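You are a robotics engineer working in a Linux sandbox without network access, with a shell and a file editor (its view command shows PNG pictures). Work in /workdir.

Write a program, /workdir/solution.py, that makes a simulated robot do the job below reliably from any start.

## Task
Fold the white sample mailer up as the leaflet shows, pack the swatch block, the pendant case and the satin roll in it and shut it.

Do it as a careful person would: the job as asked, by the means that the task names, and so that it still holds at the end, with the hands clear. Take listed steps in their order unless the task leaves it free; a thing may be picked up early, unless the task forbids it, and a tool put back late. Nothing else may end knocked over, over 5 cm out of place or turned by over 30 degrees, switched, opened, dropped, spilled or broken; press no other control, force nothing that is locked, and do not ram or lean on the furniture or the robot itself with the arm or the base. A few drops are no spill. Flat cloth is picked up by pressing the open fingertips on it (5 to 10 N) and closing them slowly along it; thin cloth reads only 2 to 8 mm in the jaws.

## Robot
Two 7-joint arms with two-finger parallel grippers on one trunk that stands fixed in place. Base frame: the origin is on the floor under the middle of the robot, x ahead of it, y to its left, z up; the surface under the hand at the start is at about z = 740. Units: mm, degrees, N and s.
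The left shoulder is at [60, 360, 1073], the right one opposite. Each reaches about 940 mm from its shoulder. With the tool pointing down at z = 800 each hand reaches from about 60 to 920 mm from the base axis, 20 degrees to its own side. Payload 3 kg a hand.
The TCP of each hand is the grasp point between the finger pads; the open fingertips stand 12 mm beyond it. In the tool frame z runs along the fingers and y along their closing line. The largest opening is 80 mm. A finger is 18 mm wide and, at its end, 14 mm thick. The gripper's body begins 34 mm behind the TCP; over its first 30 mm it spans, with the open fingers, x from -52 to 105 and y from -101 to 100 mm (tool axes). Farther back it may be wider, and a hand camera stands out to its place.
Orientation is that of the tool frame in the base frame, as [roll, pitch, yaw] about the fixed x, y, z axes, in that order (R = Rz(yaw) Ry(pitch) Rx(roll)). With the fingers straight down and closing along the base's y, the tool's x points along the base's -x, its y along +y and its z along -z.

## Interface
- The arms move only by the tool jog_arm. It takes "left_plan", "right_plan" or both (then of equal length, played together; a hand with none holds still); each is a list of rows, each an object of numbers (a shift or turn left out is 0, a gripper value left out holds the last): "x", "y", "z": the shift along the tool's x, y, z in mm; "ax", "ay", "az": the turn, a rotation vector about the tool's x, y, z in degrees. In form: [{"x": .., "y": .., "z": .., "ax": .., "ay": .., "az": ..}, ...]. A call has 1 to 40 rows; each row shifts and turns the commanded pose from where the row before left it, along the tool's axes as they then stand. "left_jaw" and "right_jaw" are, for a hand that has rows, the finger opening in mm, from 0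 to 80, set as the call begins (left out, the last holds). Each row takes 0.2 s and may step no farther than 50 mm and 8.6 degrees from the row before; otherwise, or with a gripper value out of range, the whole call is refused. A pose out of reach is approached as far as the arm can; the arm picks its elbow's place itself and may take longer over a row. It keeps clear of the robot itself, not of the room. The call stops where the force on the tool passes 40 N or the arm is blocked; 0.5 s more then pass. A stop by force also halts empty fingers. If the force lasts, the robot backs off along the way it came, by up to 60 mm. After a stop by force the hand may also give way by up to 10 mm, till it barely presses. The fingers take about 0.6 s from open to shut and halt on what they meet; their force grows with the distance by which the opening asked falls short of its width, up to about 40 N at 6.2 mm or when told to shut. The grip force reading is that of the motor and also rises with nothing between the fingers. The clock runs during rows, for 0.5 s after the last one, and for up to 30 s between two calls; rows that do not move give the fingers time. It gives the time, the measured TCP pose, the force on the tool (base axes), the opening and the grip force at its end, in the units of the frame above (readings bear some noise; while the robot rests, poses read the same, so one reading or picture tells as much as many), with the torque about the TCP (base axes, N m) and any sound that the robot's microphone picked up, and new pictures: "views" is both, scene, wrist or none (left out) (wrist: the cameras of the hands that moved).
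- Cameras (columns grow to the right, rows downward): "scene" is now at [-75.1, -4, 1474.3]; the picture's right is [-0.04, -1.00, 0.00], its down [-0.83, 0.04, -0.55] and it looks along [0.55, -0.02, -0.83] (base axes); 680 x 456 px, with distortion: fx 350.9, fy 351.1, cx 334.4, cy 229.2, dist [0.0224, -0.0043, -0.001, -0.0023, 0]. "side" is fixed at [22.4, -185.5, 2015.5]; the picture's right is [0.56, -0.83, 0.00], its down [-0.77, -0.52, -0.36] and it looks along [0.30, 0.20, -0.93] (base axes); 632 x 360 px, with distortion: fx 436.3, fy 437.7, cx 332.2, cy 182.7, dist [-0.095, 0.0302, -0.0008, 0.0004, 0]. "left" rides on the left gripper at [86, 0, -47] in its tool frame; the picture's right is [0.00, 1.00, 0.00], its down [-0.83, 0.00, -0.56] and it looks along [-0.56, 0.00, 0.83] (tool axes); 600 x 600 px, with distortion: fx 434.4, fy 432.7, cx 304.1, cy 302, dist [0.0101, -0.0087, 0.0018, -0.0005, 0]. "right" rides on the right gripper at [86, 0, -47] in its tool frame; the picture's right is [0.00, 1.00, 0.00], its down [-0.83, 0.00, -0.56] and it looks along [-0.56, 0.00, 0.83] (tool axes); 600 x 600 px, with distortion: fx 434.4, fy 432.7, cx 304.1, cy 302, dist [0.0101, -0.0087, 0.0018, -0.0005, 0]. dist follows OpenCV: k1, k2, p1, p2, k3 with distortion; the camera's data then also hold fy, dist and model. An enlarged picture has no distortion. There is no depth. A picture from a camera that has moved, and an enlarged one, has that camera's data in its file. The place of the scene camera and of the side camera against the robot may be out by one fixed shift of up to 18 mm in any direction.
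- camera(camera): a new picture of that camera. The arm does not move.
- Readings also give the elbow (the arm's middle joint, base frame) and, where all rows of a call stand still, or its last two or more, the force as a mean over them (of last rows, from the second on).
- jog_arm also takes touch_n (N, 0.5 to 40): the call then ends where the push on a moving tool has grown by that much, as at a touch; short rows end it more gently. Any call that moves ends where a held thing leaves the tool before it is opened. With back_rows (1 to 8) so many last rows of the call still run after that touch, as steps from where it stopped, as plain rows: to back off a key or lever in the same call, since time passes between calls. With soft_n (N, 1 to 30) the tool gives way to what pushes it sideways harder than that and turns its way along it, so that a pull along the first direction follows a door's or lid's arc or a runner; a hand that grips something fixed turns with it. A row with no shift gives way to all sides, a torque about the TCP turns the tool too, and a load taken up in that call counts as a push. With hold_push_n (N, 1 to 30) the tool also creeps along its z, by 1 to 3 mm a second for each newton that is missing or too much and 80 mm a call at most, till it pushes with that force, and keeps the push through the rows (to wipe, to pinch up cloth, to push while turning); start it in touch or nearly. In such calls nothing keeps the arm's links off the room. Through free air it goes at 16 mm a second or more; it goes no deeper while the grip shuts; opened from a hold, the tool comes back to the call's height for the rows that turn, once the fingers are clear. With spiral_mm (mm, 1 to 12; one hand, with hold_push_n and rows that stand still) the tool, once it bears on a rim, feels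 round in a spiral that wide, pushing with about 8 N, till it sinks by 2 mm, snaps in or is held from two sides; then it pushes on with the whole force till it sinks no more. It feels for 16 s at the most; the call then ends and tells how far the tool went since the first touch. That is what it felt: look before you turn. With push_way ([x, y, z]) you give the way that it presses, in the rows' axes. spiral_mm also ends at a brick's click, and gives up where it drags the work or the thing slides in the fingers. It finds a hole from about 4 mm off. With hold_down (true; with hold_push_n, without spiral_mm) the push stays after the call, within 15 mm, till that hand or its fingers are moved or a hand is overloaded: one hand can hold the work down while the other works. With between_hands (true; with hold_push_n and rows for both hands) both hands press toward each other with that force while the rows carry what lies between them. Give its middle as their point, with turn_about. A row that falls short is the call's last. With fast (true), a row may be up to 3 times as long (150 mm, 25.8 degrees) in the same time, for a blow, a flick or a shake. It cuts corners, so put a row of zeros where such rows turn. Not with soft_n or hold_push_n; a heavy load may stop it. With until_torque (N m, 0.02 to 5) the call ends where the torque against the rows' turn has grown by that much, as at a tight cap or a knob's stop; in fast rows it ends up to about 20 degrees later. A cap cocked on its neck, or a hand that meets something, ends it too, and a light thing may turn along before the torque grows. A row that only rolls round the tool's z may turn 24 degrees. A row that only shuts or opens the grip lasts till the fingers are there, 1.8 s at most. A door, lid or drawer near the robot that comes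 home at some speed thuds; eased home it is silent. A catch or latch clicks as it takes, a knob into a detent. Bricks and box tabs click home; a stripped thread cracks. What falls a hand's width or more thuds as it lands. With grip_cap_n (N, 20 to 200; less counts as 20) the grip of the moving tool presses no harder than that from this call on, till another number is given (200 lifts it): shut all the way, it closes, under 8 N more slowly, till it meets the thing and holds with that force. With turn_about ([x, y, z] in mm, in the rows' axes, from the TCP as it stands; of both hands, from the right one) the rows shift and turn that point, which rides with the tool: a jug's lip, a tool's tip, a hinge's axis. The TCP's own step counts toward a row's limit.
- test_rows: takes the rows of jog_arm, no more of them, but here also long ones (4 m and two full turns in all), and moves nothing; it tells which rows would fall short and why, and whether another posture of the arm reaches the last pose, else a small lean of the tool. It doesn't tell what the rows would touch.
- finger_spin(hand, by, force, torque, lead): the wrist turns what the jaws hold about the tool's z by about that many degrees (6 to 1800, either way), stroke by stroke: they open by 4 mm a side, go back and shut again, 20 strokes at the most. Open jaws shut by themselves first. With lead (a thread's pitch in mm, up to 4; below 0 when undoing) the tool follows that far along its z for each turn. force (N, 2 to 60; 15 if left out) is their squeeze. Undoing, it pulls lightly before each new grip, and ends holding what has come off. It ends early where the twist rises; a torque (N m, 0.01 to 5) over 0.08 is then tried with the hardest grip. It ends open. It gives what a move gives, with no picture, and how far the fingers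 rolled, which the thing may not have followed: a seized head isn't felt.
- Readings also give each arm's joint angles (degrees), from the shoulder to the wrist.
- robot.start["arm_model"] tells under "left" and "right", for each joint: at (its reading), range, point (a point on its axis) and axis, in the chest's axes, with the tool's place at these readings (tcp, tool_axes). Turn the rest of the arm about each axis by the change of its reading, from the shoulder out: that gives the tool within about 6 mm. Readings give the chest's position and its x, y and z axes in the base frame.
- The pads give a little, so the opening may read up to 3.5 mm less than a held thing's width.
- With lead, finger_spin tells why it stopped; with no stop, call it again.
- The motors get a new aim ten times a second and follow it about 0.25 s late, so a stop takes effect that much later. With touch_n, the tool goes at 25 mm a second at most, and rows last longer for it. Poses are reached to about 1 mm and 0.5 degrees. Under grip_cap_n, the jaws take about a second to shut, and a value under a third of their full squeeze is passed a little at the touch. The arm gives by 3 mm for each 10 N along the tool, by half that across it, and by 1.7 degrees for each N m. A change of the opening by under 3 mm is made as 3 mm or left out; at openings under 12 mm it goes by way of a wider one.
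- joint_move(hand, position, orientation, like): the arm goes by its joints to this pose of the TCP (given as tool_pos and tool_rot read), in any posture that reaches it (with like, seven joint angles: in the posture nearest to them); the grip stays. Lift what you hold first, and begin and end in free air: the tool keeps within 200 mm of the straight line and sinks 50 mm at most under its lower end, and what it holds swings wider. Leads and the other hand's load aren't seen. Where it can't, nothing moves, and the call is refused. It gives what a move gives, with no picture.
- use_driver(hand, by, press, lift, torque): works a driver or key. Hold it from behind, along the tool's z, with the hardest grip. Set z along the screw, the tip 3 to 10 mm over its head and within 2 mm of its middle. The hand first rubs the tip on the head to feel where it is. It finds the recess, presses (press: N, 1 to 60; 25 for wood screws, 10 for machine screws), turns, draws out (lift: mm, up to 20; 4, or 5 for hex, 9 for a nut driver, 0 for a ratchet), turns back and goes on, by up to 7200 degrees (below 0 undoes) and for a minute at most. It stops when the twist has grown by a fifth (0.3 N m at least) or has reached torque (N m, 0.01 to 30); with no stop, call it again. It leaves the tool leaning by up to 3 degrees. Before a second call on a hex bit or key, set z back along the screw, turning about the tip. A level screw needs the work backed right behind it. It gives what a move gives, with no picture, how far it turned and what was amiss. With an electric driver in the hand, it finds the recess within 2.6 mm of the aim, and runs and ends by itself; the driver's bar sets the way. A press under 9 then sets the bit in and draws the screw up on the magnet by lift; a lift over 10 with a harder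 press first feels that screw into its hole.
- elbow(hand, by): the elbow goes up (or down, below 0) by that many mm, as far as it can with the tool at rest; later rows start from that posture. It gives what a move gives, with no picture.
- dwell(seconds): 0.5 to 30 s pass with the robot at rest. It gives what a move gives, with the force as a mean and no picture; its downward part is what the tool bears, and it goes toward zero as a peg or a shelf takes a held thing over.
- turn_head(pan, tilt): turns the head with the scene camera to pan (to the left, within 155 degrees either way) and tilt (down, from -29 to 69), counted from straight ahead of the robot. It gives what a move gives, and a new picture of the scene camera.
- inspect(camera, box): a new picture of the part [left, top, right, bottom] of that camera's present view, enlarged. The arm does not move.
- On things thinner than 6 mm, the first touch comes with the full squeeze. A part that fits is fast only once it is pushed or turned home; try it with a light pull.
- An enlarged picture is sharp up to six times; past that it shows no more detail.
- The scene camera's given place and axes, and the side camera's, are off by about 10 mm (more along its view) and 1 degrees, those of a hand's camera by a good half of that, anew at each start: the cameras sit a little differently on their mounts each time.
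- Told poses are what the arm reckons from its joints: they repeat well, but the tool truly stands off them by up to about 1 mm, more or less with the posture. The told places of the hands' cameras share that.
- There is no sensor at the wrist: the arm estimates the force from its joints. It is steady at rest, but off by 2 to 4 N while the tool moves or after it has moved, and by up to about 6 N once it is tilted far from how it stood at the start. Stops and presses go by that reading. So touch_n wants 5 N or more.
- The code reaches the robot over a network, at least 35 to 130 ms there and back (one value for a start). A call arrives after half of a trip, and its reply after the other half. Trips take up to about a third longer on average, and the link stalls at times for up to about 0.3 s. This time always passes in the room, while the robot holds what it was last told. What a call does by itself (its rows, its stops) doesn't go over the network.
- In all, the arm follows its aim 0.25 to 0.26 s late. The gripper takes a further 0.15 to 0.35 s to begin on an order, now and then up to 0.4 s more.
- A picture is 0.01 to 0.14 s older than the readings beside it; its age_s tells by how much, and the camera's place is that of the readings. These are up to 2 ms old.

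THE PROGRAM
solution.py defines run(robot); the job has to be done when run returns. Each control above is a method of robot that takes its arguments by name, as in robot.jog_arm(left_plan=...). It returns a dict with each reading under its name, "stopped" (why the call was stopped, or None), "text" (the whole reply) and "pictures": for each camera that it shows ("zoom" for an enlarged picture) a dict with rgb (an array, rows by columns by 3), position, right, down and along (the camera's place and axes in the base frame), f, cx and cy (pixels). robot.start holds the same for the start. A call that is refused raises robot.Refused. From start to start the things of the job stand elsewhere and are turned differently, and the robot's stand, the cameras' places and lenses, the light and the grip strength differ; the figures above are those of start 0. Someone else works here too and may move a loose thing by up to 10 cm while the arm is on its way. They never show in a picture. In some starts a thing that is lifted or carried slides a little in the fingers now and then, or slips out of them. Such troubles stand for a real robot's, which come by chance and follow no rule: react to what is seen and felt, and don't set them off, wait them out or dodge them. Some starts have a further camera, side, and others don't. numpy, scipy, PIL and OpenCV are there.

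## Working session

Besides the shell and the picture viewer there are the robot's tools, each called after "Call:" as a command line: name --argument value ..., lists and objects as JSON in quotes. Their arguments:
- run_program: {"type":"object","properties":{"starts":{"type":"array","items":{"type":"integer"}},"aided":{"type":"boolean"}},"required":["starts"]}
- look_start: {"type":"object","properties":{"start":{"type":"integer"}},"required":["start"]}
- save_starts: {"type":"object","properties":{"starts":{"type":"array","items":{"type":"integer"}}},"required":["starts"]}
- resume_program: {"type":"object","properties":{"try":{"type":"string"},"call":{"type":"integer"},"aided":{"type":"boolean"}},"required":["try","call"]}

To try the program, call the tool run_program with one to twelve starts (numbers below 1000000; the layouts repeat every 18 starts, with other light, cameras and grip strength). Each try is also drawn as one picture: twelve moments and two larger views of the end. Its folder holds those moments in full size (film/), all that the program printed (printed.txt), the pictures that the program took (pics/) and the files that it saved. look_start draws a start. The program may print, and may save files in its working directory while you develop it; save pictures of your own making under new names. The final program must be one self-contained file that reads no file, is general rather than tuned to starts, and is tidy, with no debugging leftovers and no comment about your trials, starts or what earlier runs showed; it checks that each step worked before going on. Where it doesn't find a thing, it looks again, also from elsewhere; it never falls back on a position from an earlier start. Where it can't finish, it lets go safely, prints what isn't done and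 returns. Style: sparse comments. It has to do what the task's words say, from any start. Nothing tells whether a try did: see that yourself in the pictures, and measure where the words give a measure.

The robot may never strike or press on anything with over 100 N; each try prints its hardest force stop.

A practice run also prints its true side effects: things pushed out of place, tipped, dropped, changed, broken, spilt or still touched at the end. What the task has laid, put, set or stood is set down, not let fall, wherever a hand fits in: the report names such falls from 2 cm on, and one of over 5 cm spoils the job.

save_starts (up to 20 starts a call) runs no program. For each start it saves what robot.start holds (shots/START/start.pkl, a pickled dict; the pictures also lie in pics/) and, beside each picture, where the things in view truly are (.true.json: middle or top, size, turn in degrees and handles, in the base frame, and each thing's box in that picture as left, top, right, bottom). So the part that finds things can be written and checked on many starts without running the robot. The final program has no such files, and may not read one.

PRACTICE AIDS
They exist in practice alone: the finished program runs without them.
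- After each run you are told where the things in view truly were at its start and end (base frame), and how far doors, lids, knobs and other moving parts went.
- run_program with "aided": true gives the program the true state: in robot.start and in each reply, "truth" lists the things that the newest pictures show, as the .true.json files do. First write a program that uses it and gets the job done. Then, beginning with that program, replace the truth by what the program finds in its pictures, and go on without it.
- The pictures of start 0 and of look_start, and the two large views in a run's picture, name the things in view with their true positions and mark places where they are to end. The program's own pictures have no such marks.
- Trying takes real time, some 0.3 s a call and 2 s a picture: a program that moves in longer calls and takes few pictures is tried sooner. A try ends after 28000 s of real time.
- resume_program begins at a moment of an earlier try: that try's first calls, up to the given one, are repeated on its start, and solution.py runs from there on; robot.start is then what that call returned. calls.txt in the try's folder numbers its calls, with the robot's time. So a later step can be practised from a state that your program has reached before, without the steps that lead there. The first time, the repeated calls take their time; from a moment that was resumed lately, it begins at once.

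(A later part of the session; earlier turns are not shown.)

Call:
run_program --starts '[32,33,34,35,36,37,39,40,41]' --aided true

```text
start 32: the program ran to its end; ended at 909 s after 478 calls; force stops 0; side effects: none; picture: runs/142_start32/film.png
truly, at the start (base frame, mm): white sample mailer middle [397.0, 158.0, 741.0], turned -80.0 degrees; swatch block middle [416.0, -168.0, 758.0], turned 108.0 degrees; white sample mailer inside top [401.0, 159.0, 743.0], turned -80.0 degrees; pendant case middle [498.0, -146.0, 758.0], turned 101.0 degrees; satin roll middle [580.0, -124.0, 758.0], turned 105.0 degrees; mailing box lid middle [854.0, -173.0, 900.0], turned to 25.6 degrees (shut 0.0, open 125.0); sample board middle [498.0, -146.0, 744.0], turned 105.0 degrees; white sample mailer left back ear middle [470.0, 309.0, 741.0], turned to 0.0 degrees (shut 90.0, open 0.0); white sample mailer left lid wing middle [572.0, 306.0, 741.0], turned to 0.0 degrees (shut 90.0, open 0.0); white sample mailer back wall middle [494.0, 175.0, 741.0], turned to -0.0 degrees (shut 90.0, open 0.0); white sample mailer lid middle [589.0, 191.0, 741.0], turned to 0.0 degrees (shut 90.0, open 0.0); white sample mailer left outer wall middle [375.0, 291.0, 741.0], turned to 0.0 degrees (shut 90.0, open 0.0); white sample mailer left wall top middle [370.0, 321.0, 741.0], turned to 0.0 degrees (shut 90.0, open 0.0); white sample mailer left inner wall middle [365.0, 350.0, 741.0], turned to 0.0 degrees (shut 90.0, open 0.0); white sample mailer tuck flap middle [681.0, 206.0, 741.0], turned to -0.0 degrees (shut 90.0, open 0.0); white sample mailer right inner wall middle [430.0, -33.0, 741.0], turned to 0.0 degrees (shut 90.0, open 0.0)
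truly, at the end (base frame, mm): white sample mailer middle [464.0, 203.0, 741.0], turned -91.0 degrees; swatch block middle [465.0, 246.0, 752.0], turned 179.0 degrees; white sample mailer inside top [468.0, 203.0, 743.0], turned -91.0 degrees; pendant case middle [436.0, 161.0, 752.0], turned 89.0 degrees; satin roll middle [497.0, 160.0, 752.0], turned 108.0 degrees; white sample mailer left wall top middle [465.0, 309.0, 794.0], turned to 93.5 degrees (shut 90.0, open 0.0); white sample mailer left front ear middle [425.0, 309.0, 767.0], turned to 89.6 degrees (shut 90.0, open 0.0); white sample mailer left outer wall middle [465.0, 312.0, 768.0], turned to 89.5 degrees (shut 90.0, open 0.0); white sample mailer left lid wing middle [462.0, 299.0, 775.0], turned to 94.7 degrees (shut 90.0, open 0.0); white sample mailer left inner wall middle [465.0, 305.0, 768.0], turned to 85.7 degrees (shut 90.0, open 0.0); white sample mailer left back ear middle [504.0, 308.0, 766.0], turned to 89.6 degrees (shut 90.0, open 0.0)
truly, parts that move: mailing box lid turns from 0 (shut) to 125 (open) degrees: 25.6 at the start, 23.2 to 25.6 on the way, 23.2 at the end; white sample mailer left back ear turns from 90 (shut) to 0 (open) degrees: 0 at the start, -0.9 to 170.6 on the way, 89.6 at the end; white sample mailer left lid wing turns from 90 (shut) to 0 (open) degrees: 0 at the start, -0.1 to 172 on the way, 94.7 at the end; white sample mailer back wall turns from 90 (shut) to 0 (open) degrees: -0 at the start, -0 to 133.4 on the way, 90.8 at the end; white sample mailer lid turns from 90 (shut) to 0 (open) degrees: 0 at the start, -35.9 to 89.1 on the way, 89.1 at the end; white sample mailer left outer wall turns from 90 (shut) to 0 (open) degrees: 0 at the start,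 0 to 90.5 on the way, 89.5 at the end; white sample mailer left wall top turns from 90 (shut) to 0 (open) degrees: 0 at the start, 0 to 99.4 on the way, 93.5 at the end; white sample mailer left inner wall turns from 90 (shut) to 0 (open) degrees: 0 at the start, 0 to 105.2 on the way, 85.7 at the end
The mailer is folded, packed and shut.

start 33: the program ran to its end; ended at 880 s after 462 calls; force stops 0; side effects: none; picture: runs/142_start33/film.png
truly, at the start (base frame, mm): white sample mailer middle [325.0, 29.0, 741.0], turned -87.0 degrees; swatch block middle [280.0, -282.0, 758.0], turned 98.0 degrees; white sample mailer inside top [329.0, 29.0, 743.0], turned -87.0 degrees; pendant case middle [364.0, -275.0, 758.0], turned 91.0 degrees; satin roll middle [449.0, -268.0, 758.0], turned 95.0 degrees; sample board middle [364.0, -275.0, 744.0], turned 95.0 degrees; white sample mailer lid middle [519.0, 39.0, 741.0], turned to 0.0 degrees (shut 90.0, open 0.0); white sample mailer back wall middle [423.0, 34.0, 741.0], turned to -0.0 degrees (shut 90.0, open 0.0); white sample mailer left lid wing middle [516.0, 156.0, 741.0], turned to 0.0 degrees (shut 90.0, open 0.0); white sample mailer tuck flap middle [612.0, 44.0, 741.0], turned to 0.0 degrees (shut 90.0, open 0.0); white sample mailer left back ear middle [414.0, 171.0, 741.0], turned to 0.0 degrees (shut 90.0, open 0.0); white sample mailer right lid wing middle [529.0, -77.0, 741.0], turned to 0.0 degrees (shut 90.0, open 0.0); white sample mailer right inner wall middle [336.0, -165.0, 741.0], turned to 0.0 degrees (shut 90.0, open 0.0); white sample mailer right back ear middle [429.0, -103.0, 741.0], turned to 0.0 degrees (shut 90.0, open 0.0); white sample mailer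 left outer wall middle [318.0, 164.0, 741.0], turned to 0.0 degrees (shut 90.0, open 0.0); white sample mailer right wall top middle [334.0, -136.0, 741.0], turned to 0.0 degrees (shut 90.0, open 0.0)
truly, at the end (base frame, mm): white sample mailer middle [444.0, 206.0, 741.0], turned -94.0 degrees; swatch block middle [451.0, 249.0, 752.0], turned 176.0 degrees; white sample mailer inside top [448.0, 205.0, 743.0], turned -94.0 degrees; pendant case middle [413.0, 168.0, 752.0], turned 86.0 degrees; satin roll middle [473.0, 162.0, 752.0], turned 94.0 degrees; white sample mailer left wall top middle [451.0, 311.0, 794.0], turned to 93.4 degrees (shut 90.0, open 0.0); orange t-shirt middle [520.0, 818.0, 776.0], its own corners (two of the hem, then the upper outer ends) [[525.0, 739.0, 745.0], [517.0, 811.0, 745.0], [619.0, 868.0, 745.0], [444.0, 763.0, 745.0]], the middle of its top edge [543.0, 902.0, 749.0], 20% lying open; white sample mailer left front ear middle [411.0, 313.0, 767.0], turned to 89.6 degrees (shut 90.0, open 0.0); white sample mailer left outer wall middle [451.0, 314.0, 768.0], turned to 89.5 degrees (shut 90.0, open 0.0); white sample mailer left lid wing middle [448.0, 302.0, 775.0], turned to 92.2 degrees (shut 90.0, open 0.0); white sample mailer left inner wall middle [450.0, 307.0, 768.0], turned to 85.9 degrees (shut 90.0, open 0.0); garment tub middle [530.0, 815.0, 782.0], turned 0.0 degrees; white sample mailer left back ear middle [490.0, 308.0, 766.0], turned to 89.6 degrees (shut 90.0, open 0.0)
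truly, parts that move: white sample mailer lid turns from 90 (shut) to 0 (open) degrees: 0 at the start, -30.9 to 89.1 on the way, 89.1 at the end; white sample mailer back wall turns from 90 (shut) to 0 (open) degrees: -0 at the start, -0 to 133.4 on the way, 90.8 at the end; white sample mailer left lid wing turns from 90 (shut) to 0 (open) degrees: 0 at the start, 0 to 172 on the way, 92.2 at the end; white sample mailer tuck flap turns from 90 (shut) to 0 (open) degrees: 0 at the start, -1 to 112.9 on the way, 90.5 at the end; white sample mailer left back ear turns from 90 (shut) to 0 (open) degrees: 0 at the start, -0.7 to 170.9 on the way, 89.6 at the end; white sample mailer right lid wing turns from 90 (shut) to 0 (open) degrees: 0 at the start, 0 to 172 on the way, 93.2 at the end; white sample mailer right inner wall turns from 90 (shut) to 0 (open) degrees: 0 at the start, 0 to 102 on the way, 86.6 at the end; white sample mailer right back ear turns from 90 (shut) to 0 (open) degrees: 0 at the start, -0.7 to 171.1 on the way, 89.6 at the end
The mailer is folded, packed and shut.

start 34: the program ran to its end; ended at 941 s after 483 calls; force stops 0; side effects: none; picture: runs/142_start34/film.png
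truly, at the start (base frame, mm): white sample mailer middle [457.0, 211.0, 741.0], turned -110.0 degrees; swatch block middle [445.0, -102.0, 758.0], turned -11.0 degrees; white sample mailer inside top [461.0, 210.0, 743.0], turned -110.0 degrees; pendant case middle [424.0, -184.0, 758.0], turned -18.0 degrees; satin roll middle [403.0, -266.0, 758.0], turned -14.0 degrees; sample board middle [424.0, -184.0, 744.0], turned -14.0 degrees; white sample mailer left back ear middle [595.0, 306.0, 741.0], turned to 0.0 degrees (shut 90.0, open 0.0); white sample mailer left lid wing middle [683.0, 252.0, 741.0], turned to 0.0 degrees (shut 90.0, open 0.0); white sample mailer left outer wall middle [504.0, 338.0, 741.0], turned to 0.0 degrees (shut 90.0, open 0.0); white sample mailer left wall top middle [514.0, 366.0, 741.0], turned to 0.0 degrees (shut 90.0, open 0.0); white sample mailer left inner wall middle [524.0, 393.0, 741.0], turned to 0.0 degrees (shut 90.0, open 0.0); white sample mailer back wall middle [549.0, 177.0, 741.0], turned to -0.0 degrees (shut 90.0, open 0.0); white sample mailer lid middle [639.0, 143.0, 741.0], turned to 0.0 degrees (shut 90.0, open 0.0); mailing box lid middle [826.0, -324.0, 900.0], turned to 25.8 degrees (shut 0.0, open 125.0); white sample mailer right inner wall middle [389.0, 29.0, 741.0], turned to 0.0 degrees (shut 90.0, open 0.0); white sample mailer right back ear middle [500.0, 49.0, 741.0], turned to 0.0 degrees (shut 90.0, open 0.0)
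truly, at the end (base frame, mm): white sample mailer middle [461.0, 203.0, 741.0], turned -90.0 degrees; swatch block middle [462.0, 247.0, 752.0], turned 0.0 degrees; white sample mailer inside top [465.0, 203.0, 743.0], turned -90.0 degrees; pendant case middle [432.0, 162.0, 752.0], turned -1.0 degrees; satin roll middle [493.0, 161.0, 752.0], turned 45.0 degrees; white sample mailer left wall top middle [462.0, 308.0, 794.0], turned to 93.5 degrees (shut 90.0, open 0.0); white sample mailer left front ear middle [422.0, 308.0, 767.0], turned to 89.6 degrees (shut 90.0, open 0.0); white sample mailer left outer wall middle [462.0, 312.0, 768.0], turned to 89.5 degrees (shut 90.0, open 0.0); white sample mailer left lid wing middle [460.0, 299.0, 775.0], turned to 93.3 degrees (shut 90.0, open 0.0); white sample mailer left inner wall middle [462.0, 305.0, 768.0], turned to 85.8 degrees (shut 90.0, open 0.0); white sample mailer left back ear middle [501.0, 308.0, 766.0], turned to 89.6 degrees (shut 90.0, open 0.0)
truly, parts that move: white sample mailer left back ear turns from 90 (shut) to 0 (open) degrees: 0 at the start, -0.9 to 171.3 on the way, 89.6 at the end; white sample mailer left lid wing turns from 90 (shut) to 0 (open) degrees: 0 at the start, -0.2 to 172 on the way, 93.3 at the end; white sample mailer left outer wall turns from 90 (shut) to 0 (open) degrees: 0 at the start, 0 to 90.5 on the way, 89.5 at the end; white sample mailer left wall top turns from 90 (shut) to 0 (open) degrees: 0 at the start, 0 to 99.5 on the way, 93.5 at the end; white sample mailer left inner wall turns from 90 (shut) to 0 (open) degrees: 0 at the start, 0 to 109.7 on the way, 85.8 at the end; white sample mailer back wall turns from 90 (shut) to 0 (open) degrees: -0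 at the start, -0 to 131.4 on the way, 90.8 at the end; white sample mailer lid turns from 90 (shut) to 0 (open) degrees: 0 at the start, -34.1 to 89.2 on the way, 89.2 at the end; mailing box lid turns from 0 (shut) to 125 (open) degrees: 25.8 at the start, 25.8 to 25.8 on the way, 25.8 at the end
The mailer is folded, packed and shut.

start 35: the program ran to its end; ended at 968 s after 516 calls; force stops 0; side effects: none; picture: runs/142_start35/film.png
truly, at the start (base frame, mm): white sample mailer middle [546.0, 253.0, 741.0], turned -38.0 degrees; swatch block middle [504.0, -57.0, 758.0], turned -5.0 degrees; white sample mailer inside top [548.0, 256.0, 743.0], turned -38.0 degrees; pendant case middle [491.0, -141.0, 758.0], turned -12.0 degrees; satin roll middle [479.0, -225.0, 758.0], turned -8.0 degrees; white sample mailer back wall middle [607.0, 330.0, 741.0], turned to -0.0 degrees (shut 90.0, open 0.0); white sample mailer left back ear middle [499.0, 413.0, 741.0], turned to 0.0 degrees (shut 90.0, open 0.0); white sample mailer left outer wall middle [440.0, 336.0, 741.0], turned to 0.0 degrees (shut 90.0, open 0.0); white sample mailer lid middle [666.0, 405.0, 741.0], turned to 0.0 degrees (shut 90.0, open 0.0); white sample mailer front wall middle [485.0, 176.0, 741.0], turned to 0.0 degrees (shut 90.0, open 0.0); white sample mailer right back ear middle [713.0, 244.0, 741.0], turned to 0.0 degrees (shut 90.0, open 0.0); white sample mailer right outer wall middle [652.0, 169.0, 741.0], turned to 0.0 degrees (shut 90.0, open 0.0); sample board middle [491.0, -141.0, 744.0], turned -8.0 degrees; white sample mailer left wall top middle [417.0, 355.0, 741.0], turned to 0.0 degrees (shut 90.0, open 0.0); white sample mailer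 right wall top middle [675.0, 151.0, 741.0], turned to 0.0 degrees (shut 90.0, open 0.0); white sample mailer left lid wing middle [577.0, 480.0, 741.0], turned to 0.0 degrees (shut 90.0, open 0.0)
truly, at the end (base frame, mm): white sample mailer middle [549.0, 188.0, 741.0], turned -95.0 degrees; swatch block middle [558.0, 231.0, 752.0], turned -5.0 degrees; white sample mailer inside top [553.0, 188.0, 743.0], turned -95.0 degrees; pendant case middle [517.0, 150.0, 752.0], turned -5.0 degrees; satin roll middle [579.0, 144.0, 752.0], turned -9.0 degrees
truly, parts that move: white sample mailer back wall turns from 90 (shut) to 0 (open) degrees: -0 at the start, -0 to 132.2 on the way, 90.6 at the end; white sample mailer left back ear turns from 90 (shut) to 0 (open) degrees: 0 at the start, -1 to 171.3 on the way, 89.6 at the end; white sample mailer left outer wall turns from 90 (shut) to 0 (open) degrees: 0 at the start, 0 to 90.5 on the way, 89.5 at the end; white sample mailer lid turns from 90 (shut) to 0 (open) degrees: 0 at the start, -30.7 to 89.4 on the way, 89.4 at the end; white sample mailer front wall turns from 90 (shut) to 0 (open) degrees: 0 at the start, 0 to 134.9 on the way, 89.8 at the end; white sample mailer right back ear turns from 90 (shut) to 0 (open) degrees: 0 at the start, -1 to 171 on the way, 89.6 at the end; white sample mailer right outer wall turns from 90 (shut) to 0 (open) degrees: 0 at the start, -0.1 to 90.5 on the way, 89.5 at the end; white sample mailer left wall top turns from 90 (shut) to 0 (open) degrees: 0 at the start, 0 to 99 on the way, 93.2 at the end
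Backing out: an ear has slipped from under the fingers
The mailer is folded, packed and shut.

start 36: the program ran to its end; ended at 877 s after 479 calls; force stops 0; side effects: none; picture: runs/142_start36/film.png
truly, at the start (base frame, mm): white sample mailer middle [375.0, 82.0, 741.0], turned -62.0 degrees; swatch block middle [543.0, -210.0, 758.0], turned -82.0 degrees; white sample mailer inside top [378.0, 83.0, 743.0], turned -62.0 degrees; pendant case middle [458.0, -217.0, 758.0], turned -89.0 degrees; satin roll middle [373.0, -224.0, 758.0], turned -85.0 degrees; white sample mailer tuck flap middle [629.0, 216.0, 741.0], turned to 0.0 degrees (shut 90.0, open 0.0); leaflet middle [841.0, 120.0, 873.0], turned -86.0 degrees; white sample mailer lid middle [546.0, 172.0, 741.0], turned to 0.0 degrees (shut 90.0, open 0.0); sample board middle [458.0, -217.0, 744.0], turned -85.0 degrees; white sample mailer right lid wing middle [604.0, 71.0, 741.0], turned to 0.0 degrees (shut 90.0, open 0.0); white sample mailer left lid wing middle [495.0, 277.0, 741.0], turned to 0.0 degrees (shut 90.0, open 0.0); white sample mailer back wall middle [461.0, 127.0, 741.0], turned to -0.0 degrees (shut 90.0, open 0.0); white sample mailer right inner wall middle [465.0, -90.0, 741.0], turned to 0.0 degrees (shut 90.0, open 0.0); white sample mailer right back ear middle [524.0, 6.0, 741.0], turned to 0.0 degrees (shut 90.0, open 0.0); white sample mailer right wall top middle [452.0, -64.0, 741.0], turned to 0.0 degrees (shut 90.0, open 0.0); white sample mailer right front ear middle [353.0, -85.0, 741.0], turned to -0.0 degrees (shut 90.0, open 0.0)
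truly, at the end (base frame, mm): white sample mailer middle [468.0, 209.0, 741.0], turned -93.0 degrees; swatch block middle [473.0, 253.0, 752.0], turned -3.0 degrees; white sample mailer inside top [472.0, 209.0, 743.0], turned -93.0 degrees; pendant case middle [438.0, 171.0, 752.0], turned -93.0 degrees; satin roll middle [499.0, 167.0, 752.0], turned 5.0 degrees; white sample mailer left wall top middle [473.0, 315.0, 794.0], turned to 92.6 degrees (shut 90.0, open 0.0); white sample mailer left front ear middle [434.0, 316.0, 767.0], turned to 89.6 degrees (shut 90.0, open 0.0); white sample mailer left outer wall middle [474.0, 318.0, 768.0], turned to 89.5 degrees (shut 90.0, open 0.0); white sample mailer left lid wing middle [471.0, 305.0, 775.0], turned to 94.0 degrees (shut 90.0, open 0.0); white sample mailer left inner wall middle [473.0, 311.0, 768.0], turned to 86.6 degrees (shut 90.0, open 0.0); orange t-shirt middle [570.0, 818.0, 776.0], its own corners (two of the hem, then the upper outer ends) [[575.0, 739.0, 745.0], [567.0, 811.0, 745.0], [669.0, 868.0, 745.0], [494.0, 763.0, 745.0]], the middle of its top edge [593.0, 902.0, 749.0], 20% lying open; white sample mailer left back ear middle [512.0, 312.0, 766.0], turned to 89.6 degrees (shut 90.0, open 0.0)
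truly, parts that move: white sample mailer tuck flap turns from 90 (shut) to 0 (open) degrees: 0 at the start, -0.7 to 114 on the way, 90.4 at the end; white sample mailer lid turns from 90 (shut) to 0 (open) degrees: 0 at the start, -32 to 89.2 on the way, 89.2 at the end; white sample mailer right lid wing turns from 90 (shut) to 0 (open) degrees: 0 at the start, 0 to 172 on the way, 94.5 at the end; white sample mailer left lid wing turns from 90 (shut) to 0 (open) degrees: 0 at the start, 0 to 172 on the way, 94 at the end; white sample mailer back wall turns from 90 (shut) to 0 (open) degrees: -0 at the start, -0 to 131 on the way, 90.8 at the end; white sample mailer right inner wall turns from 90 (shut) to 0 (open) degrees: 0 at the start, 0 to 109.4 on the way, 86.8 at the end; white sample mailer right back ear turns from 90 (shut) to 0 (open) degrees: 0 at the start, -1.1 to 170.8 on the way, 89.6 at the end; white sample mailer right wall top turns from 90 (shut) to 0 (open) degrees: 0 at the start, 0 to 99.1 on the way, 92.4 at the end
Backing out: the pendant case is not between the fingers
The mailer is folded, packed and shut.

start 37: the program ran to its end; ended at 909 s after 482 calls; force stops 0; side effects: none; picture: runs/142_start37/film.png
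truly, at the start (base frame, mm): white sample mailer middle [381.0, 94.0, 741.0], turned -75.0 degrees; swatch block middle [283.0, -300.0, 758.0], turned 128.0 degrees; white sample mailer inside top [385.0, 95.0, 743.0], turned -75.0 degrees; pendant case middle [353.0, -251.0, 758.0], turned 121.0 degrees; satin roll middle [422.0, -202.0, 758.0], turned 125.0 degrees; leaflet middle [812.0, 132.0, 873.0], turned -90.0 degrees; white sample mailer tuck flap middle [659.0, 167.0, 741.0], turned to 0.0 degrees (shut 90.0, open 0.0); white sample mailer lid middle [569.0, 144.0, 741.0], turned to 0.0 degrees (shut 90.0, open 0.0); mailing box lid middle [688.0, -374.0, 900.0], turned to 25.6 degrees (shut 0.0, open 125.0); white sample mailer right lid wing middle [602.0, 32.0, 741.0], turned to 0.0 degrees (shut 90.0, open 0.0); white sample mailer left lid wing middle [542.0, 257.0, 741.0], turned to 0.0 degrees (shut 90.0, open 0.0); white sample mailer back wall middle [476.0, 119.0, 741.0], turned to -0.0 degrees (shut 90.0, open 0.0); sample board middle [353.0, -251.0, 744.0], turned 125.0 degrees; white sample mailer right back ear middle [510.0, -14.0, 741.0], turned to 0.0 degrees (shut 90.0, open 0.0); white sample mailer left back ear middle [439.0, 251.0, 741.0], turned to 0.0 degrees (shut 90.0, open 0.0); mailing box middle [690.0, -374.0, 781.0], turned 93.0 degrees
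truly, at the end (base frame, mm): white sample mailer middle [466.0, 201.0, 741.0], turned -116.0 degrees; swatch block middle [486.0, 240.0, 752.0], turned 154.0 degrees; white sample mailer inside top [469.0, 199.0, 743.0], turned -116.0 degrees; pendant case middle [422.0, 176.0, 752.0], turned 64.0 degrees; satin roll middle [478.0, 150.0, 752.0], turned 125.0 degrees; mailing box lid middle [688.0, -374.0, 900.0], turned to 25.6 degrees (shut 0.0, open 125.0); white sample mailer left wall top middle [511.0, 296.0, 794.0], turned to 92.6 degrees (shut 90.0, open 0.0); white sample mailer left front ear middle [475.0, 313.0, 767.0], turned to 89.6 degrees (shut 90.0, open 0.0)
truly, parts that move: white sample mailer tuck flap turns from 90 (shut) to 0 (open) degrees: 0 at the start, -1 to 115 on the way, 90.1 at the end; white sample mailer lid turns from 90 (shut) to 0 (open) degrees: 0 at the start, -35.5 to 89.4 on the way, 89.4 at the end; mailing box lid turns from 0 (shut) to 125 (open) degrees: 25.6 at the start, 25.6 to 25.6 on the way, 25.6 at the end; white sample mailer right lid wing turns from 90 (shut) to 0 (open) degrees: 0 at the start, 0 to 172 on the way, 93 at the end; white sample mailer left lid wing turns from 90 (shut) to 0 (open) degrees: 0 at the start, 0 to 172 on the way, 92.9 at the end; white sample mailer back wall turns from 90 (shut) to 0 (open) degrees: -0 at the start, -0 to 132 on the way, 90.5 at the end; white sample mailer right back ear turns from 90 (shut) to 0 (open) degrees: 0 at the start, -0.9 to 171.7 on the way, 89.6 at the end; white sample mailer left back ear turns from 90 (shut) to 0 (open) degrees: 0 at the start, -0.9 to 171.4 on the way, 89.6 at the end
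The mailer is folded, packed and shut.

start 39: the program ran to its end; ended at 889 s after 465 calls; force stops 1, the hardest at 40 N; side effects: none; picture: runs/142_start39/film.png
truly, at the start (base frame, mm): white sample mailer middle [355.0, 95.0, 741.0], turned -101.0 degrees; swatch block middle [497.0, -161.0, 758.0], turned 12.0 degrees; white sample mailer inside top [359.0, 94.0, 743.0], turned -101.0 degrees; pendant case middle [510.0, -245.0, 758.0], turned 5.0 degrees; satin roll middle [522.0, -329.0, 758.0], turned 9.0 degrees; white sample mailer left lid wing middle [572.0, 172.0, 741.0], turned to 0.0 degrees (shut 90.0, open 0.0); white sample mailer left back ear middle [477.0, 211.0, 741.0], turned to 0.0 degrees (shut 90.0, open 0.0); white sample mailer back wall middle [452.0, 76.0, 741.0], turned to -0.0 degrees (shut 90.0, open 0.0); white sample mailer lid middle [546.0, 58.0, 741.0], turned to 0.0 degrees (shut 90.0, open 0.0); sample board middle [510.0, -245.0, 744.0], turned 9.0 degrees; mailing box lid middle [797.0, -336.0, 900.0], turned to 25.8 degrees (shut 0.0, open 125.0); white sample mailer left outer wall middle [381.0, 228.0, 741.0], turned to 0.0 degrees (shut 90.0, open 0.0); white sample mailer left wall top middle [387.0, 257.0, 741.0], turned to 0.0 degrees (shut 90.0, open 0.0); white sample mailer tuck flap middle [637.0, 40.0, 741.0], turned to 0.0 degrees (shut 90.0, open 0.0); white sample mailer left inner wall middle [393.0, 286.0, 741.0], turned to 0.0 degrees (shut 90.0, open 0.0); white sample mailer right lid wing middle [527.0, -57.0, 741.0], turned to 0.0 degrees (shut 90.0, open 0.0)
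truly, at the end (base frame, mm): white sample mailer middle [481.0, 204.0, 741.0], turned -97.0 degrees; swatch block middle [489.0, 245.0, 752.0], turned -7.0 degrees; white sample mailer inside top [485.0, 203.0, 743.0], turned -97.0 degrees; pendant case middle [447.0, 165.0, 752.0], turned 82.0 degrees; satin roll middle [507.0, 157.0, 752.0], turned 9.0 degrees; white sample mailer left wall top middle [494.0, 308.0, 794.0], turned to 92.1 degrees (shut 90.0, open 0.0); white sample mailer left front ear middle [455.0, 313.0, 767.0], turned to 89.6 degrees (shut 90.0, open 0.0); white sample mailer left outer wall middle [494.0, 311.0, 768.0], turned to 89.5 degrees (shut 90.0, open 0.0); white sample mailer left lid wing middle [490.0, 299.0, 775.0], turned to 94.0 degrees (shut 90.0, open 0.0); white sample mailer left inner wall middle [493.0, 304.0, 768.0], turned to 87.1 degrees (shut 90.0, open 0.0)
truly, parts that move: white sample mailer left lid wing turns from 90 (shut) to 0 (open) degrees: 0 at the start, -0.1 to 172 on the way, 94 at the end; white sample mailer left back ear turns from 90 (shut) to 0 (open) degrees: 0 at the start, -0.9 to 169.5 on the way, 89.6 at the end; white sample mailer back wall turns from 90 (shut) to 0 (open) degrees: -0 at the start, -0 to 132.5 on the way, 90.9 at the end; white sample mailer lid turns from 90 (shut) to 0 (open) degrees: 0 at the start, -30.3 to 88.7 on the way, 88.7 at the end; mailing box lid turns from 0 (shut) to 125 (open) degrees: 25.8 at the start, 25.8 to 25.8 on the way, 25.8 at the end; white sample mailer left outer wall turns from 90 (shut) to 0 (open) degrees: 0 at the start, -0.1 to 90.5 on the way, 89.5 at the end; white sample mailer left wall top turns from 90 (shut) to 0 (open) degrees: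 0 at the start, 0 to 98.4 on the way, 92.1 at the end; white sample mailer tuck flap turns from 90 (shut) to 0 (open) degrees: 0 at the start, -1 to 111.8 on the way, 90.8 at the end
The mailer is folded, packed and shut.

start 40: the program ran to its end; ended at 906 s after 480 calls; force stops 0; side effects: none; picture: runs/142_start40/film.png
truly, at the start (base frame, mm): white sample mailer middle [510.0, 163.0, 741.0], turned -108.0 degrees; swatch block middle [496.0, -192.0, 758.0], turned 135.0 degrees; white sample mailer inside top [514.0, 162.0, 743.0], turned -108.0 degrees; pendant case middle [559.0, -135.0, 758.0], turned 128.0 degrees; satin roll middle [622.0, -78.0, 758.0], turned 132.0 degrees; sample board middle [559.0, -135.0, 744.0], turned 132.0 degrees; white sample mailer right lid wing middle [663.0, -7.0, 741.0], turned to 0.0 degrees (shut 90.0, open 0.0); white sample mailer right back ear middle [561.0, 4.0, 741.0], turned to 0.0 degrees (shut 90.0, open 0.0); white sample mailer left front ear middle [459.0, 323.0, 741.0], turned to -0.0 degrees (shut 90.0, open 0.0); white sample mailer left outer wall middle [551.0, 292.0, 741.0], turned to 0.0 degrees (shut 90.0, open 0.0); white sample mailer left wall top middle [560.0, 321.0, 741.0], turned to 0.0 degrees (shut 90.0, open 0.0); white sample mailer right inner wall middle [452.0, -22.0, 741.0], turned to 0.0 degrees (shut 90.0, open 0.0); white sample mailer left inner wall middle [569.0, 349.0, 741.0], turned to 0.0 degrees (shut 90.0, open 0.0); white sample mailer front wall middle [417.0, 193.0, 741.0], turned to 0.0 degrees (shut 90.0, open 0.0); mailing box lid middle [945.0, -183.0, 900.0], turned to 25.8 degrees (shut 0.0, open 125.0); white sample mailer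 right wall top middle [460.0, 6.0, 741.0], turned to 0.0 degrees (shut 90.0, open 0.0)
truly, at the end (base frame, mm): white sample mailer middle [499.0, 203.0, 741.0], turned -90.0 degrees; swatch block middle [502.0, 248.0, 752.0], turned 180.0 degrees; white sample mailer inside top [503.0, 203.0, 743.0], turned -90.0 degrees; pendant case middle [470.0, 163.0, 752.0], turned 89.0 degrees; satin roll middle [532.0, 163.0, 752.0], turned 134.0 degrees; white sample mailer left wall top middle [500.0, 309.0, 794.0], turned to 93.4 degrees (shut 90.0, open 0.0); white sample mailer left front ear middle [460.0, 309.0, 767.0], turned to 89.6 degrees (shut 90.0, open 0.0); white sample mailer left outer wall middle [500.0, 312.0, 768.0], turned to 89.5 degrees (shut 90.0, open 0.0); white sample mailer left lid wing middle [497.0, 300.0, 775.0], turned to 92.0 degrees (shut 90.0, open 0.0); white sample mailer left inner wall middle [500.0, 305.0, 768.0], turned to 85.8 degrees (shut 90.0, open 0.0)
truly, parts that move: white sample mailer right lid wing turns from 90 (shut) to 0 (open) degrees: 0 at the start, -0.1 to 172 on the way, 93.1 at the end; white sample mailer right back ear turns from 90 (shut) to 0 (open) degrees: 0 at the start, -1 to 170.3 on the way, 89.6 at the end; white sample mailer left front ear turns from 90 (shut) to 0 (open) degrees: -0 at the start, -0.9 to 166.9 on the way, 89.6 at the end; white sample mailer left outer wall turns from 90 (shut) to 0 (open) degrees: 0 at the start, 0 to 90.5 on the way, 89.5 at the end; white sample mailer left wall top turns from 90 (shut) to 0 (open) degrees: 0 at the start, 0 to 99.4 on the way, 93.4 at the end; white sample mailer right inner wall turns from 90 (shut) to 0 (open) degrees: 0 at the start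, 0 to 108.4 on the way, 87.6 at the end; white sample mailer left inner wall turns from 90 (shut) to 0 (open) degrees: 0 at the start, 0 to 107.3 on the way, 85.8 at the end; white sample mailer front wall turns from 90 (shut) to 0 (open) degrees: 0 at the start, 0 to 134.8 on the way, 89.6 at the end
The mailer is folded, packed and shut.

start 41: the program ran to its end; ended at 909 s after 479 calls; force stops 0; side effects: none; picture: runs/142_start41/film.png
truly, at the start (base frame, mm): white sample mailer middle [424.0, 171.0, 741.0], turned -112.0 degrees; swatch block middle [413.0, -383.0, 758.0], turned -160.0 degrees; white sample mailer inside top [428.0, 169.0, 743.0], turned -112.0 degrees; pendant case middle [389.0, -301.0, 758.0], turned -167.0 degrees; satin roll middle [365.0, -220.0, 758.0], turned -163.0 degrees; white sample mailer lid middle [604.0, 97.0, 741.0], turned to 0.0 degrees (shut 90.0, open 0.0); white sample mailer left lid wing middle [651.0, 204.0, 741.0], turned to 0.0 degrees (shut 90.0, open 0.0); mailing box lid middle [782.0, -315.0, 900.0], turned to 25.6 degrees (shut 0.0, open 125.0); white sample mailer back wall middle [515.0, 133.0, 741.0], turned to -0.0 degrees (shut 90.0, open 0.0); white sample mailer tuck flap middle [690.0, 62.0, 741.0], turned to 0.0 degrees (shut 90.0, open 0.0); white sample mailer left back ear middle [566.0, 261.0, 741.0], turned to 0.0 degrees (shut 90.0, open 0.0); sample board middle [389.0, -301.0, 744.0], turned -163.0 degrees; white sample mailer right lid wing middle [563.0, -12.0, 741.0], turned to 0.0 degrees (shut 90.0, open 0.0); white sample mailer left outer wall middle [475.0, 296.0, 741.0], turned to 0.0 degrees (shut 90.0, open 0.0); white sample mailer right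 back ear middle [462.0, 7.0, 741.0], turned to 0.0 degrees (shut 90.0, open 0.0); white sample mailer left wall top middle [487.0, 323.0, 741.0], turned to 0.0 degrees (shut 90.0, open 0.0)
truly, at the end (base frame, mm): white sample mailer middle [467.0, 203.0, 741.0], turned -100.0 degrees; swatch block middle [475.0, 244.0, 752.0], turned 170.0 degrees; white sample mailer inside top [471.0, 202.0, 743.0], turned -100.0 degrees; pendant case middle [432.0, 165.0, 752.0], turned -100.0 degrees; satin roll middle [491.0, 154.0, 752.0], turned -105.0 degrees; white sample mailer left wall top middle [485.0, 306.0, 794.0], turned to 93.0 degrees (shut 90.0, open 0.0); white sample mailer left front ear middle [445.0, 313.0, 767.0], turned to 89.6 degrees (shut 90.0, open 0.0); white sample mailer left outer wall middle [485.0, 310.0, 768.0], turned to 89.5 degrees (shut 90.0, open 0.0); white sample mailer left lid wing middle [481.0, 297.0, 775.0], turned to 94.1 degrees (shut 90.0, open 0.0); white sample mailer left inner wall middle [484.0, 303.0, 768.0], turned to 86.2 degrees (shut 90.0, open 0.0); orange t-shirt middle [570.0, 818.0, 776.0], its own corners (two of the hem, then the upper outer ends) [[575.0, 739.0, 745.0], [567.0, 811.0, 745.0], [669.0, 868.0, 745.0], [494.0, 763.0, 745.0]], the middle of its top edge [593.0, 902.0, 749.0], 20% lying open
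truly, parts that move: white sample mailer lid turns from 90 (shut) to 0 (open) degrees: 0 at the start, -32.1 to 88.9 on the way, 88.9 at the end; white sample mailer left lid wing turns from 90 (shut) to 0 (open) degrees: 0 at the start, 0 to 172 on the way, 94.1 at the end; mailing box lid turns from 0 (shut) to 125 (open) degrees: 25.6 at the start, 25.6 to 25.6 on the way, 25.6 at the end; white sample mailer back wall turns from 90 (shut) to 0 (open) degrees: -0 at the start, -0 to 132.2 on the way, 90.8 at the end; white sample mailer tuck flap turns from 90 (shut) to 0 (open) degrees: 0 at the start, -1.3 to 114.2 on the way, 90.6 at the end; white sample mailer left back ear turns from 90 (shut) to 0 (open) degrees: 0 at the start, -1.3 to 170.4 on the way, 89.6 at the end; white sample mailer right lid wing turns from 90 (shut) to 0 (open) degrees: 0 at the start, 0 to 172 on the way, 93.8 at the end; white sample mailer left outer wall turns from 90 (shut) to 0 (open) degrees: 0 at the start, 0 to 90.5 on the way, 89.5 at the end
The mailer is folded, packed and shut.
```

```bash
cd /workdir/fin; ./sm 142
```

```text
142_start32 minq 0.74 lastq [0.77] 478 END lid=89 tuck=90 Lw=95 Rw=93 Li=86 Ri=87 [-43, 0, 12] [42, -27, 12] [42, 34, 12]
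     95 fold_back left: LEANT ['the left forearm leant on something, up to 7 N']
     318 pack pendant: BUMP mailing box lid since 10 [ 4.  0. -7.] 25.6 23.2
142_start33 minq 0.69 lastq [0.72] 462 END lid=89 tuck=90 Lw=92 Rw=93 Li=86 Ri=87 [-43, 4, 12] [40, -28, 12] [42, 32, 12]
     95 fold_back left: LEANT ['the left forearm leant on something, up to 11 N']
     96 fold_back left: LEANT ['the right forearm leant on something, up to 7 N']
     364 hold_lid right: BUMP leaflet since 9 [4. 3. 0.] None None
142_start34 minq 0.72 lastq [0.77] 483 END lid=89 tuck=90 Lw=93 Rw=93 Li=86 Ri=87 [-44, 1, 12] [41, -29, 12] [42, 32, 12]
     100 fold_back left: LEANT ['the left forearm leant on something, up to 5 N']
142_start35 minq 0.7 lastq [0.72] 516 END lid=89 tuck=90 Lw=94 Rw=95 Li=86 Ri=87 [-44, 5, 12] [41, -29, 12] [41, 34, 12]
     96 fold_back left: LEANT ['the left forearm leant on something, up to 10 N']
     168 pin_ears left: FIT q0.85 err[0.3, 1.3, 0.2] ['Lfe 102/95']
     168 pin_ears left: PRINT Backing out: an ear has slipped from under the fingers
     206 pin_ears left: FIT q0.81 err[0.2, 2.0, 0.5] ['Lfe 102/91', 'Lbe 102/93']
     220 fold_ears right: FIT q0.7 err[0.1, 1.8, 0.7] ['Lfe 102/92', 'Lbe 102/94']
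     344 carry 186: FIT q0.72 err[1.2, 4.5, 0.1] []
142_start36 minq 0.64 lastq [0.64] 479 END lid=89 tuck=90 Lw=94 Rw=94 Li=87 Ri=87 [-44, 3, 12] [40, -28, 12] [40, 33, 12]
     95 fold_back left: LEANT ['the left forearm leant on something, up to 14 N']
     96 fold_back left: LEANT ['the right forearm leant on something, up to 5 N']
     325 pick: PRINT Backing out: the pendant case is not between the fingers
142_start37 minq 0.63 lastq [0.76] 482 END lid=89 tuck=90 Lw=93 Rw=93 Li=87 Ri=87 [-44, 1, 12] [42, -29, 12] [41, 33, 12]
     99 fold_back left: LEANT ['the left forearm leant on something, up to 8 N']
     100 fold_back left: LEANT ['the right forearm leant on something, up to 7 N']
     149 fold_ears left: FIT q0.83 err[0.0, 1.4, 0.0] ['Lfe 130/86']
     417 fold_wing right: BUMP leaflet since 10 [12.  3.  0.] None None
142_start39 minq 0.65 lastq [0.65] 465 END lid=89 tuck=91 Lw=94 Rw=94 Li=87 Ri=89 [-42, 3, 12] [43, -29, 12] [43, 32, 12]
     94 fold_back left: LEANT ['the left forearm leant on something, up to 11 N']
     207 seat_side right: STOP row 5 (right hand): the held thing left the tool; the commanded pose is now the
     215 seat_side right: STOP row 1 (right hand): F at 40 N (the reading
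     269 roll_side left: STOP row 3 (left hand): the held thing left the tool; the commanded pose is now the 
     272 seat_side left: STOP row 2 (left hand): the held thing left the tool; the commanded pose is now the 
     463 shut_lid left: FIT q0.65 err[3.9, 1.5, 0.2] []
142_start40 minq 0.65 lastq [0.8] 480 END lid=89 tuck=90 Lw=92 Rw=93 Li=86 Ri=88 [-45, 3, 12] [40, -29, 12] [40, 33, 12]
     96 fold_back left: LEANT ['the left forearm leant on something, up to 8 N']
     211 seat_side right: STOP row 2 (right hand): the held thing left the tool; the commanded pose is now the
142_start41 minq 0.74 lastq [0.74] 479 END lid=89 tuck=91 Lw=94 Rw=94 Li=86 Ri=87 [-42, 1, 12] [44, -28, 12] [44, 32, 12]
     96 fold_back left: LEANT ['the left forearm leant on something, up to 10 N']
```

View /workdir/runs/142_start37/film.png

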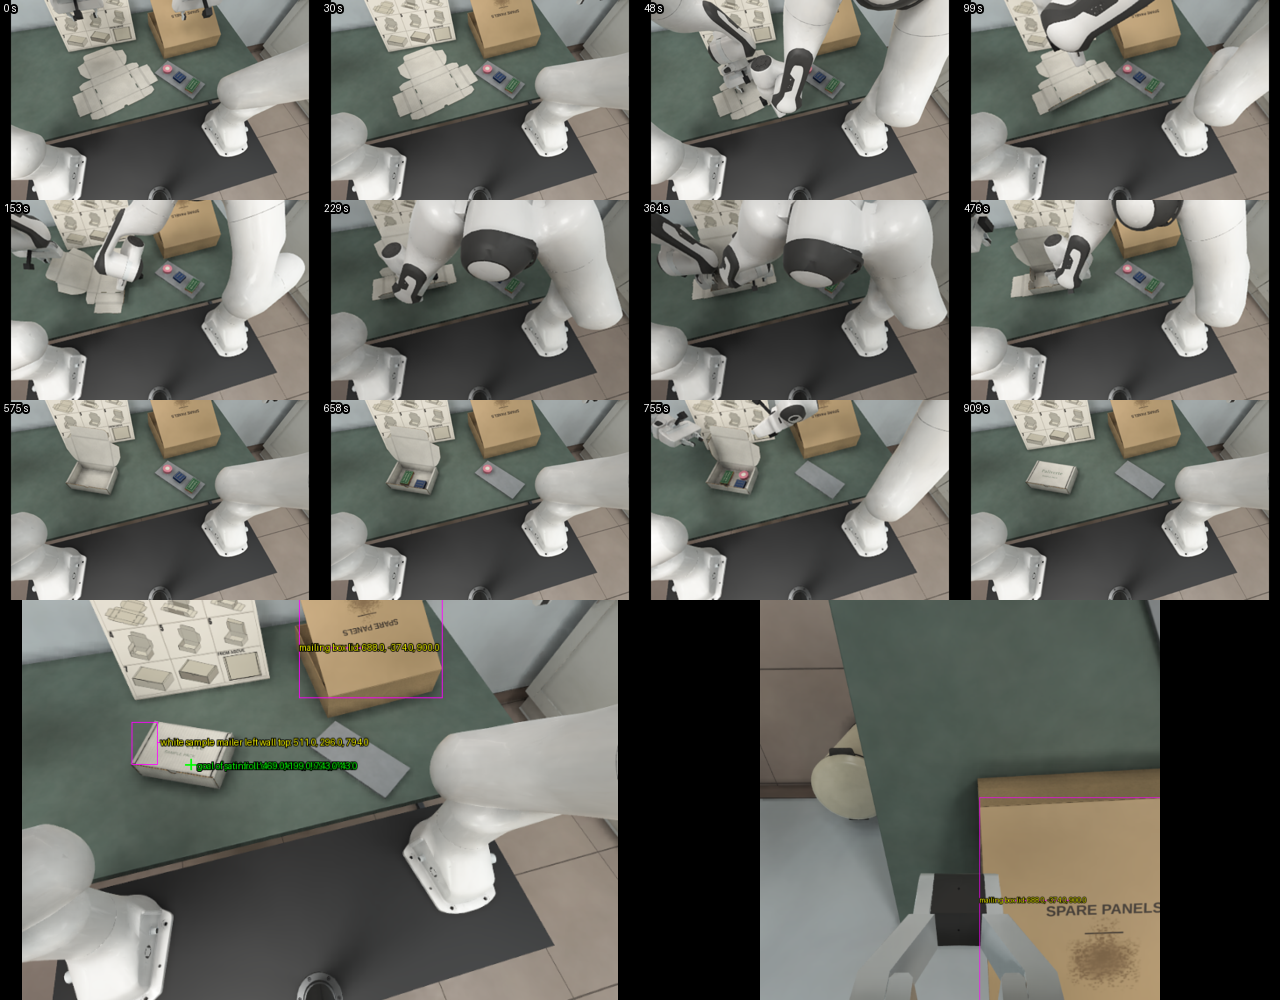

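```bash
cd /workdir/fin; cat z_dev.py | cut -c1-220
```

```text
# ======== development harness (not part of the final file)
import json, pickle, time, builtins
np.set_printoptions(precision=1, suppress=True, linewidth=200)
LOG = open('log.txt', 'w')
D = dict(n=0, truth={}, rig=None, job=None)
def log(*a): builtins.print(D['n'], *a, file=LOG, flush=True)
def print(*a): log('PRINT', *a); builtins.print(*a)
TN = {'front': 'front wall', 'back': 'back wall', 'lid': 'lid', 'tuck': 'tuck flap'}
SN = {'front': 'F', 'back': 'B', 'lid': 'lid', 'tuck': 'tuck'}
for s_ in HANDS:
    for a_, b_, c_ in (('front ear', 'front ear', 'fe'), ('back ear', 'back ear', 'be'), ('wing', 'lid wing', 'w'), ('outer', 'outer wall', 'o'), ('roof', 'wall top', 't'), ('inner', 'inner wall', 'i')):
        TN[f'{s_} {a_}'] = f'{s_} {b_}'; SN[f'{s_} {a_}'] = s_[0].upper() + c_
_call = Rig.call
def call(self, name, **k):
    D['n'] += 1
    try: r = _call(self, name, **k)
    except Trouble as e: log('REFUSED', e, k.get('hand'), np.round(k.get('position', 0))); raise
    for t in r.get('truth') or []:
        o = D['truth'].get(t['name'])
        if o and t['name'] not in ('swatch block', 'pendant case', 'satin roll') and 'centre' in t and (math.dist(t['centre'], o['centre']) > 2.5 or abs(t.get('now', 0) - o.get('now', 0)) > .25): log('BUMP', t['name'], '
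    for t in r.get('truth') or []: D['truth'][t['name'].replace('white sample mailer', 'm').strip()] = dict(t, n=D['n'])
    if r.get('stopped') and 'as much as' not in r['stopped']: log('STOP', r['stopped'][:90])
    if 'leant' in r['text']: log('LEANT', [l for l in r['text'].split('\n') if 'leant' in l])
    if r.get('heard'): log('HEARD', r['heard'])
    if 'out of reach' in r['text']: log('SHORT', [l for l in r['text'].split('\n') if 'out of reach' in l])
    if name == 'camera': D['pic'] = (k['camera'], r['pictures'][k['camera']])
    return r
Rig.call = call
def state():
    j = D['job']; b = j.box
    return dict(box=b and [list(b.centre[:2]), b.yaw, b.folds], corr={k: list(v) for k, v in j.rig.corrections.items()}, casts={k: list(v) for k, v in j.rig.casts.items()}, depth=j.depth, place=j.place,
                spots={s.name: [list(p.centre[:2]), p.yaw, p.top, p.sure] for s, p in j.spots.items()}, carton=None if j.carton is None else j.carton[j.carton[:, 2] == 750, :2].round().tolist())
EXTRA = ('locked',)
def dump(tag, **k):
    pickle.dump(dict(pic=D['pic'][1], hand=D['pic'][0], tag=tag, truth=D['truth'], state=state(), last={a: b for a, b in D['job'].rig.now.items() if a not in ('pictures', 'truth')}, **k), open(f"{D['n']:03d}_{tag}.pkl", 
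_fit = fit_mailer
def fit_mailer(view, guess, unknown, loose=(), reach=30, turn_reach=6):
    t0 = time.time(); m, q = _fit(view, guess, unknown, loose, reach, turn_reach); T = D['truth']; o = ''
    dump('fit', guess=[list(guess.centre[:2]), guess.yaw, guess.folds], unknown=dict(unknown), loose=list(loose))
    if 'm' in T: o = 'err %s %.1f' % (m.local(T['m']['centre'])[:2] * -1, wrap(m.yaw - T['m']['yaw']))
    for k in NAMES[1:]:
        t = T.get('m ' + TN[k]); fresh = t and t['n'] == D['n']
        if (k in unknown or k in loose) and (k != 'tuck' or abs(m.folds[k]) > 3) or fresh and abs(t['now'] - m.folds[k]) > 4: o += f" {SN[k]} {m.folds[k]:.0f}" + (f"/{t['now']:.0f}" if fresh else '')
    log('FIT', D['pic'][0], 'q%.2f' % q, m.centre[:2].round(), round(m.yaw), 'mv', guess.local(m.centre)[:2].round(), o)
    return m, q
_marking = spot_by_marking
def spot_by_marking(view, sample, rough):
    s = _marking(view, sample, rough); t = D['truth'].get(sample.name)
    if sample is SAMPLES[0] or not s.sure: dump('spot')
    if not s.sure or t and t['n'] == D['n'] and (math.dist(s.centre[:2], t['centre'][:2]) > 4 or abs(s.top - t['centre'][2] - 9) > 5) or D['pic'][0] == 'left': log('SPOT', sample.name[:6], s.centre[:2].round(), 'top %.0f
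        'err %s %.0f a %.0f' % ((s.centre - t['centre'])[:2], s.top - t['centre'][2] - 9, wrap(s.yaw - t['yaw'], sample.symmetry or 1)) if t else '')
    return s
_edge = Hand.feel_edge
def feel_edge(self, box, pose, outward):
    c = box.centre; _edge(self, box, pose, outward); log('EDGE %.1f' % (-box.local(c) @ outward))
Hand.feel_edge = feel_edge
_front = fold_front
def fold_front(left, right, box):
    go = right.go; T = []
    def g(*p, **k):
        r = go(*p, **k)
        if len(p) in (16, 21): T.append('%d:%.1f' % (len(p), np.linalg.norm(right.pose[0] - right.aim[0])))
        return r
    right.go = g
    try: _front(left, right, box)
    finally: del right.go; log('FRONT', *T)
_seat = seat_side
def seat_side(hand, box, clicks):
    go = hand.go; T = []
    def g(*p, **k):
        r = go(*p, **k); t = hand.tip(box); T.append('%s%.1f/%.1f/%.1f' % ('!' * r, hand.gap, abs(t[0]), t[2])); return r
    hand.go = g
    try: _seat(hand, box, clicks)
    finally: del hand.go; log('SEAT', *T)
_pin = pin_ears
def pin_ears(hand, box):
    go = hand.go; T = []
    def g(*p, **k):
        r = go(*p, **k); t = hand.tip(box); T.append('%.0f/%.1f' % (hand.gap, t[2])); return r
    hand.go = g
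    try: _pin(hand, box)
    finally: del hand.go; log('PIN', *T[3:])
_plan = Job.plan_grip
def plan_grip(self, sample):
    g = _plan(self, sample); log('GRIP', sample.name[:6], g.hand.name, round(g.heading), g.lean, g.shift, g.gap, g.aside, 'room %.1f' % self.room(g)); return g
Job.plan_grip = plan_grip
_down = set_down
def set_down(grip, box):
    hand = grip.hand; jaws = hand.jaws
    def g(*a, **k): log('DOWN', hand.tip(box).round(1), hand.gap); return jaws(*a, **k)
    hand.jaws = g
    try: _down(grip, box)
    finally: del hand.jaws
_confirm = Job.confirm
def confirm(self):
    try: _confirm(self)
    finally: dump('confirm')
Job.confirm = confirm
def traced(f):
    def g(*a, **k):
        j = D['job']; log('>', f.__name__, *[x.name for x in a if isinstance(x, (Hand, Sample))], *[round(x) for x in a if isinstance(x, (int, float))])
        builtins.print(D['n'], f.__name__, json.dumps(state(), default=float), file=STATES, flush=True)
        r = f(*a, **k)
        if f.__name__ in DETAIL: log('  <', f.__name__, r, *[(h.name[0], h.tip(j.box).round(1).tolist(), h.gap) for h in a if isinstance(h, Hand)])
        return r
    g.__name__ = f.__name__
    return g
STATES = open('states.txt', 'w')
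DETAIL = ('seat_side', 'roll_side', 'pin_ears', 'pin_box', 'clamp_side')
for f_ in 'pin_for_front fold_front pin_for_back fold_back fold_ears pin_side pin_ears roll_side catch_side straddle_side seat_side clamp_side unpin_ears pick set_down hold_lid fold_wing pin_box bend_tuck shut_lid'.split
    if f_ in globals(): globals()[f_] = traced(globals()[f_])
for f_ in 'raise_front raise_back lock_right lock_left pack_all pack bend_wings shut carry'.split(): setattr(Job, f_, traced(getattr(Job, f_)))
_init = Job.__init__
def init(self, robot):
    if 'arm_model' not in robot.start: robot.start['arm_model'] = MODEL
    _init(self, robot); D['job'] = self
    if STATE:
        self.box = Mailer(*STATE['box']); self.depth = STATE['depth']; self.place = STATE.get('place') or (self.box.centre[1], self.box.yaw); self.rig.corrections = {k: np.array(v) for k, v in STATE['corr'].items()}
        self.rig.casts = {k: np.array(v) for k, v in STATE.get('casts', {}).items()}
        self.spots = {s: Spot(*STATE['spots'][s.name]) for s in SAMPLES if s.name in STATE['spots']}; D['n'] = CALL; self.carton = np.array([(*p, TABLE + w) for p in STATE.get('carton') or [(9999, 9999)] for w in range(1
Job.__init__ = init
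_steps = Job.steps
def steps(self):
    S = _steps(self); N = [f.__name__ for _, f in S]
    return S[N.index(FIRST) if FIRST else 0:N.index(LAST) + 1 if LAST else None]
Job.steps = steps
_run = run
def run(robot):
    try: _run(robot)
    finally:
        T = D['truth']
        if 'm' in T:
            M = Frame(T['m']['centre'], T['m']['yaw'])
            log('END', *[f"{SN[k]}={T['m ' + TN[k]]['now']:.0f}" for k in ('lid', 'tuck', 'left wing', 'right wing', 'left inner', 'right inner') if 'm ' + TN[k] in T], *[M.local(T[s.name]['centre']).round().astype(int).
```

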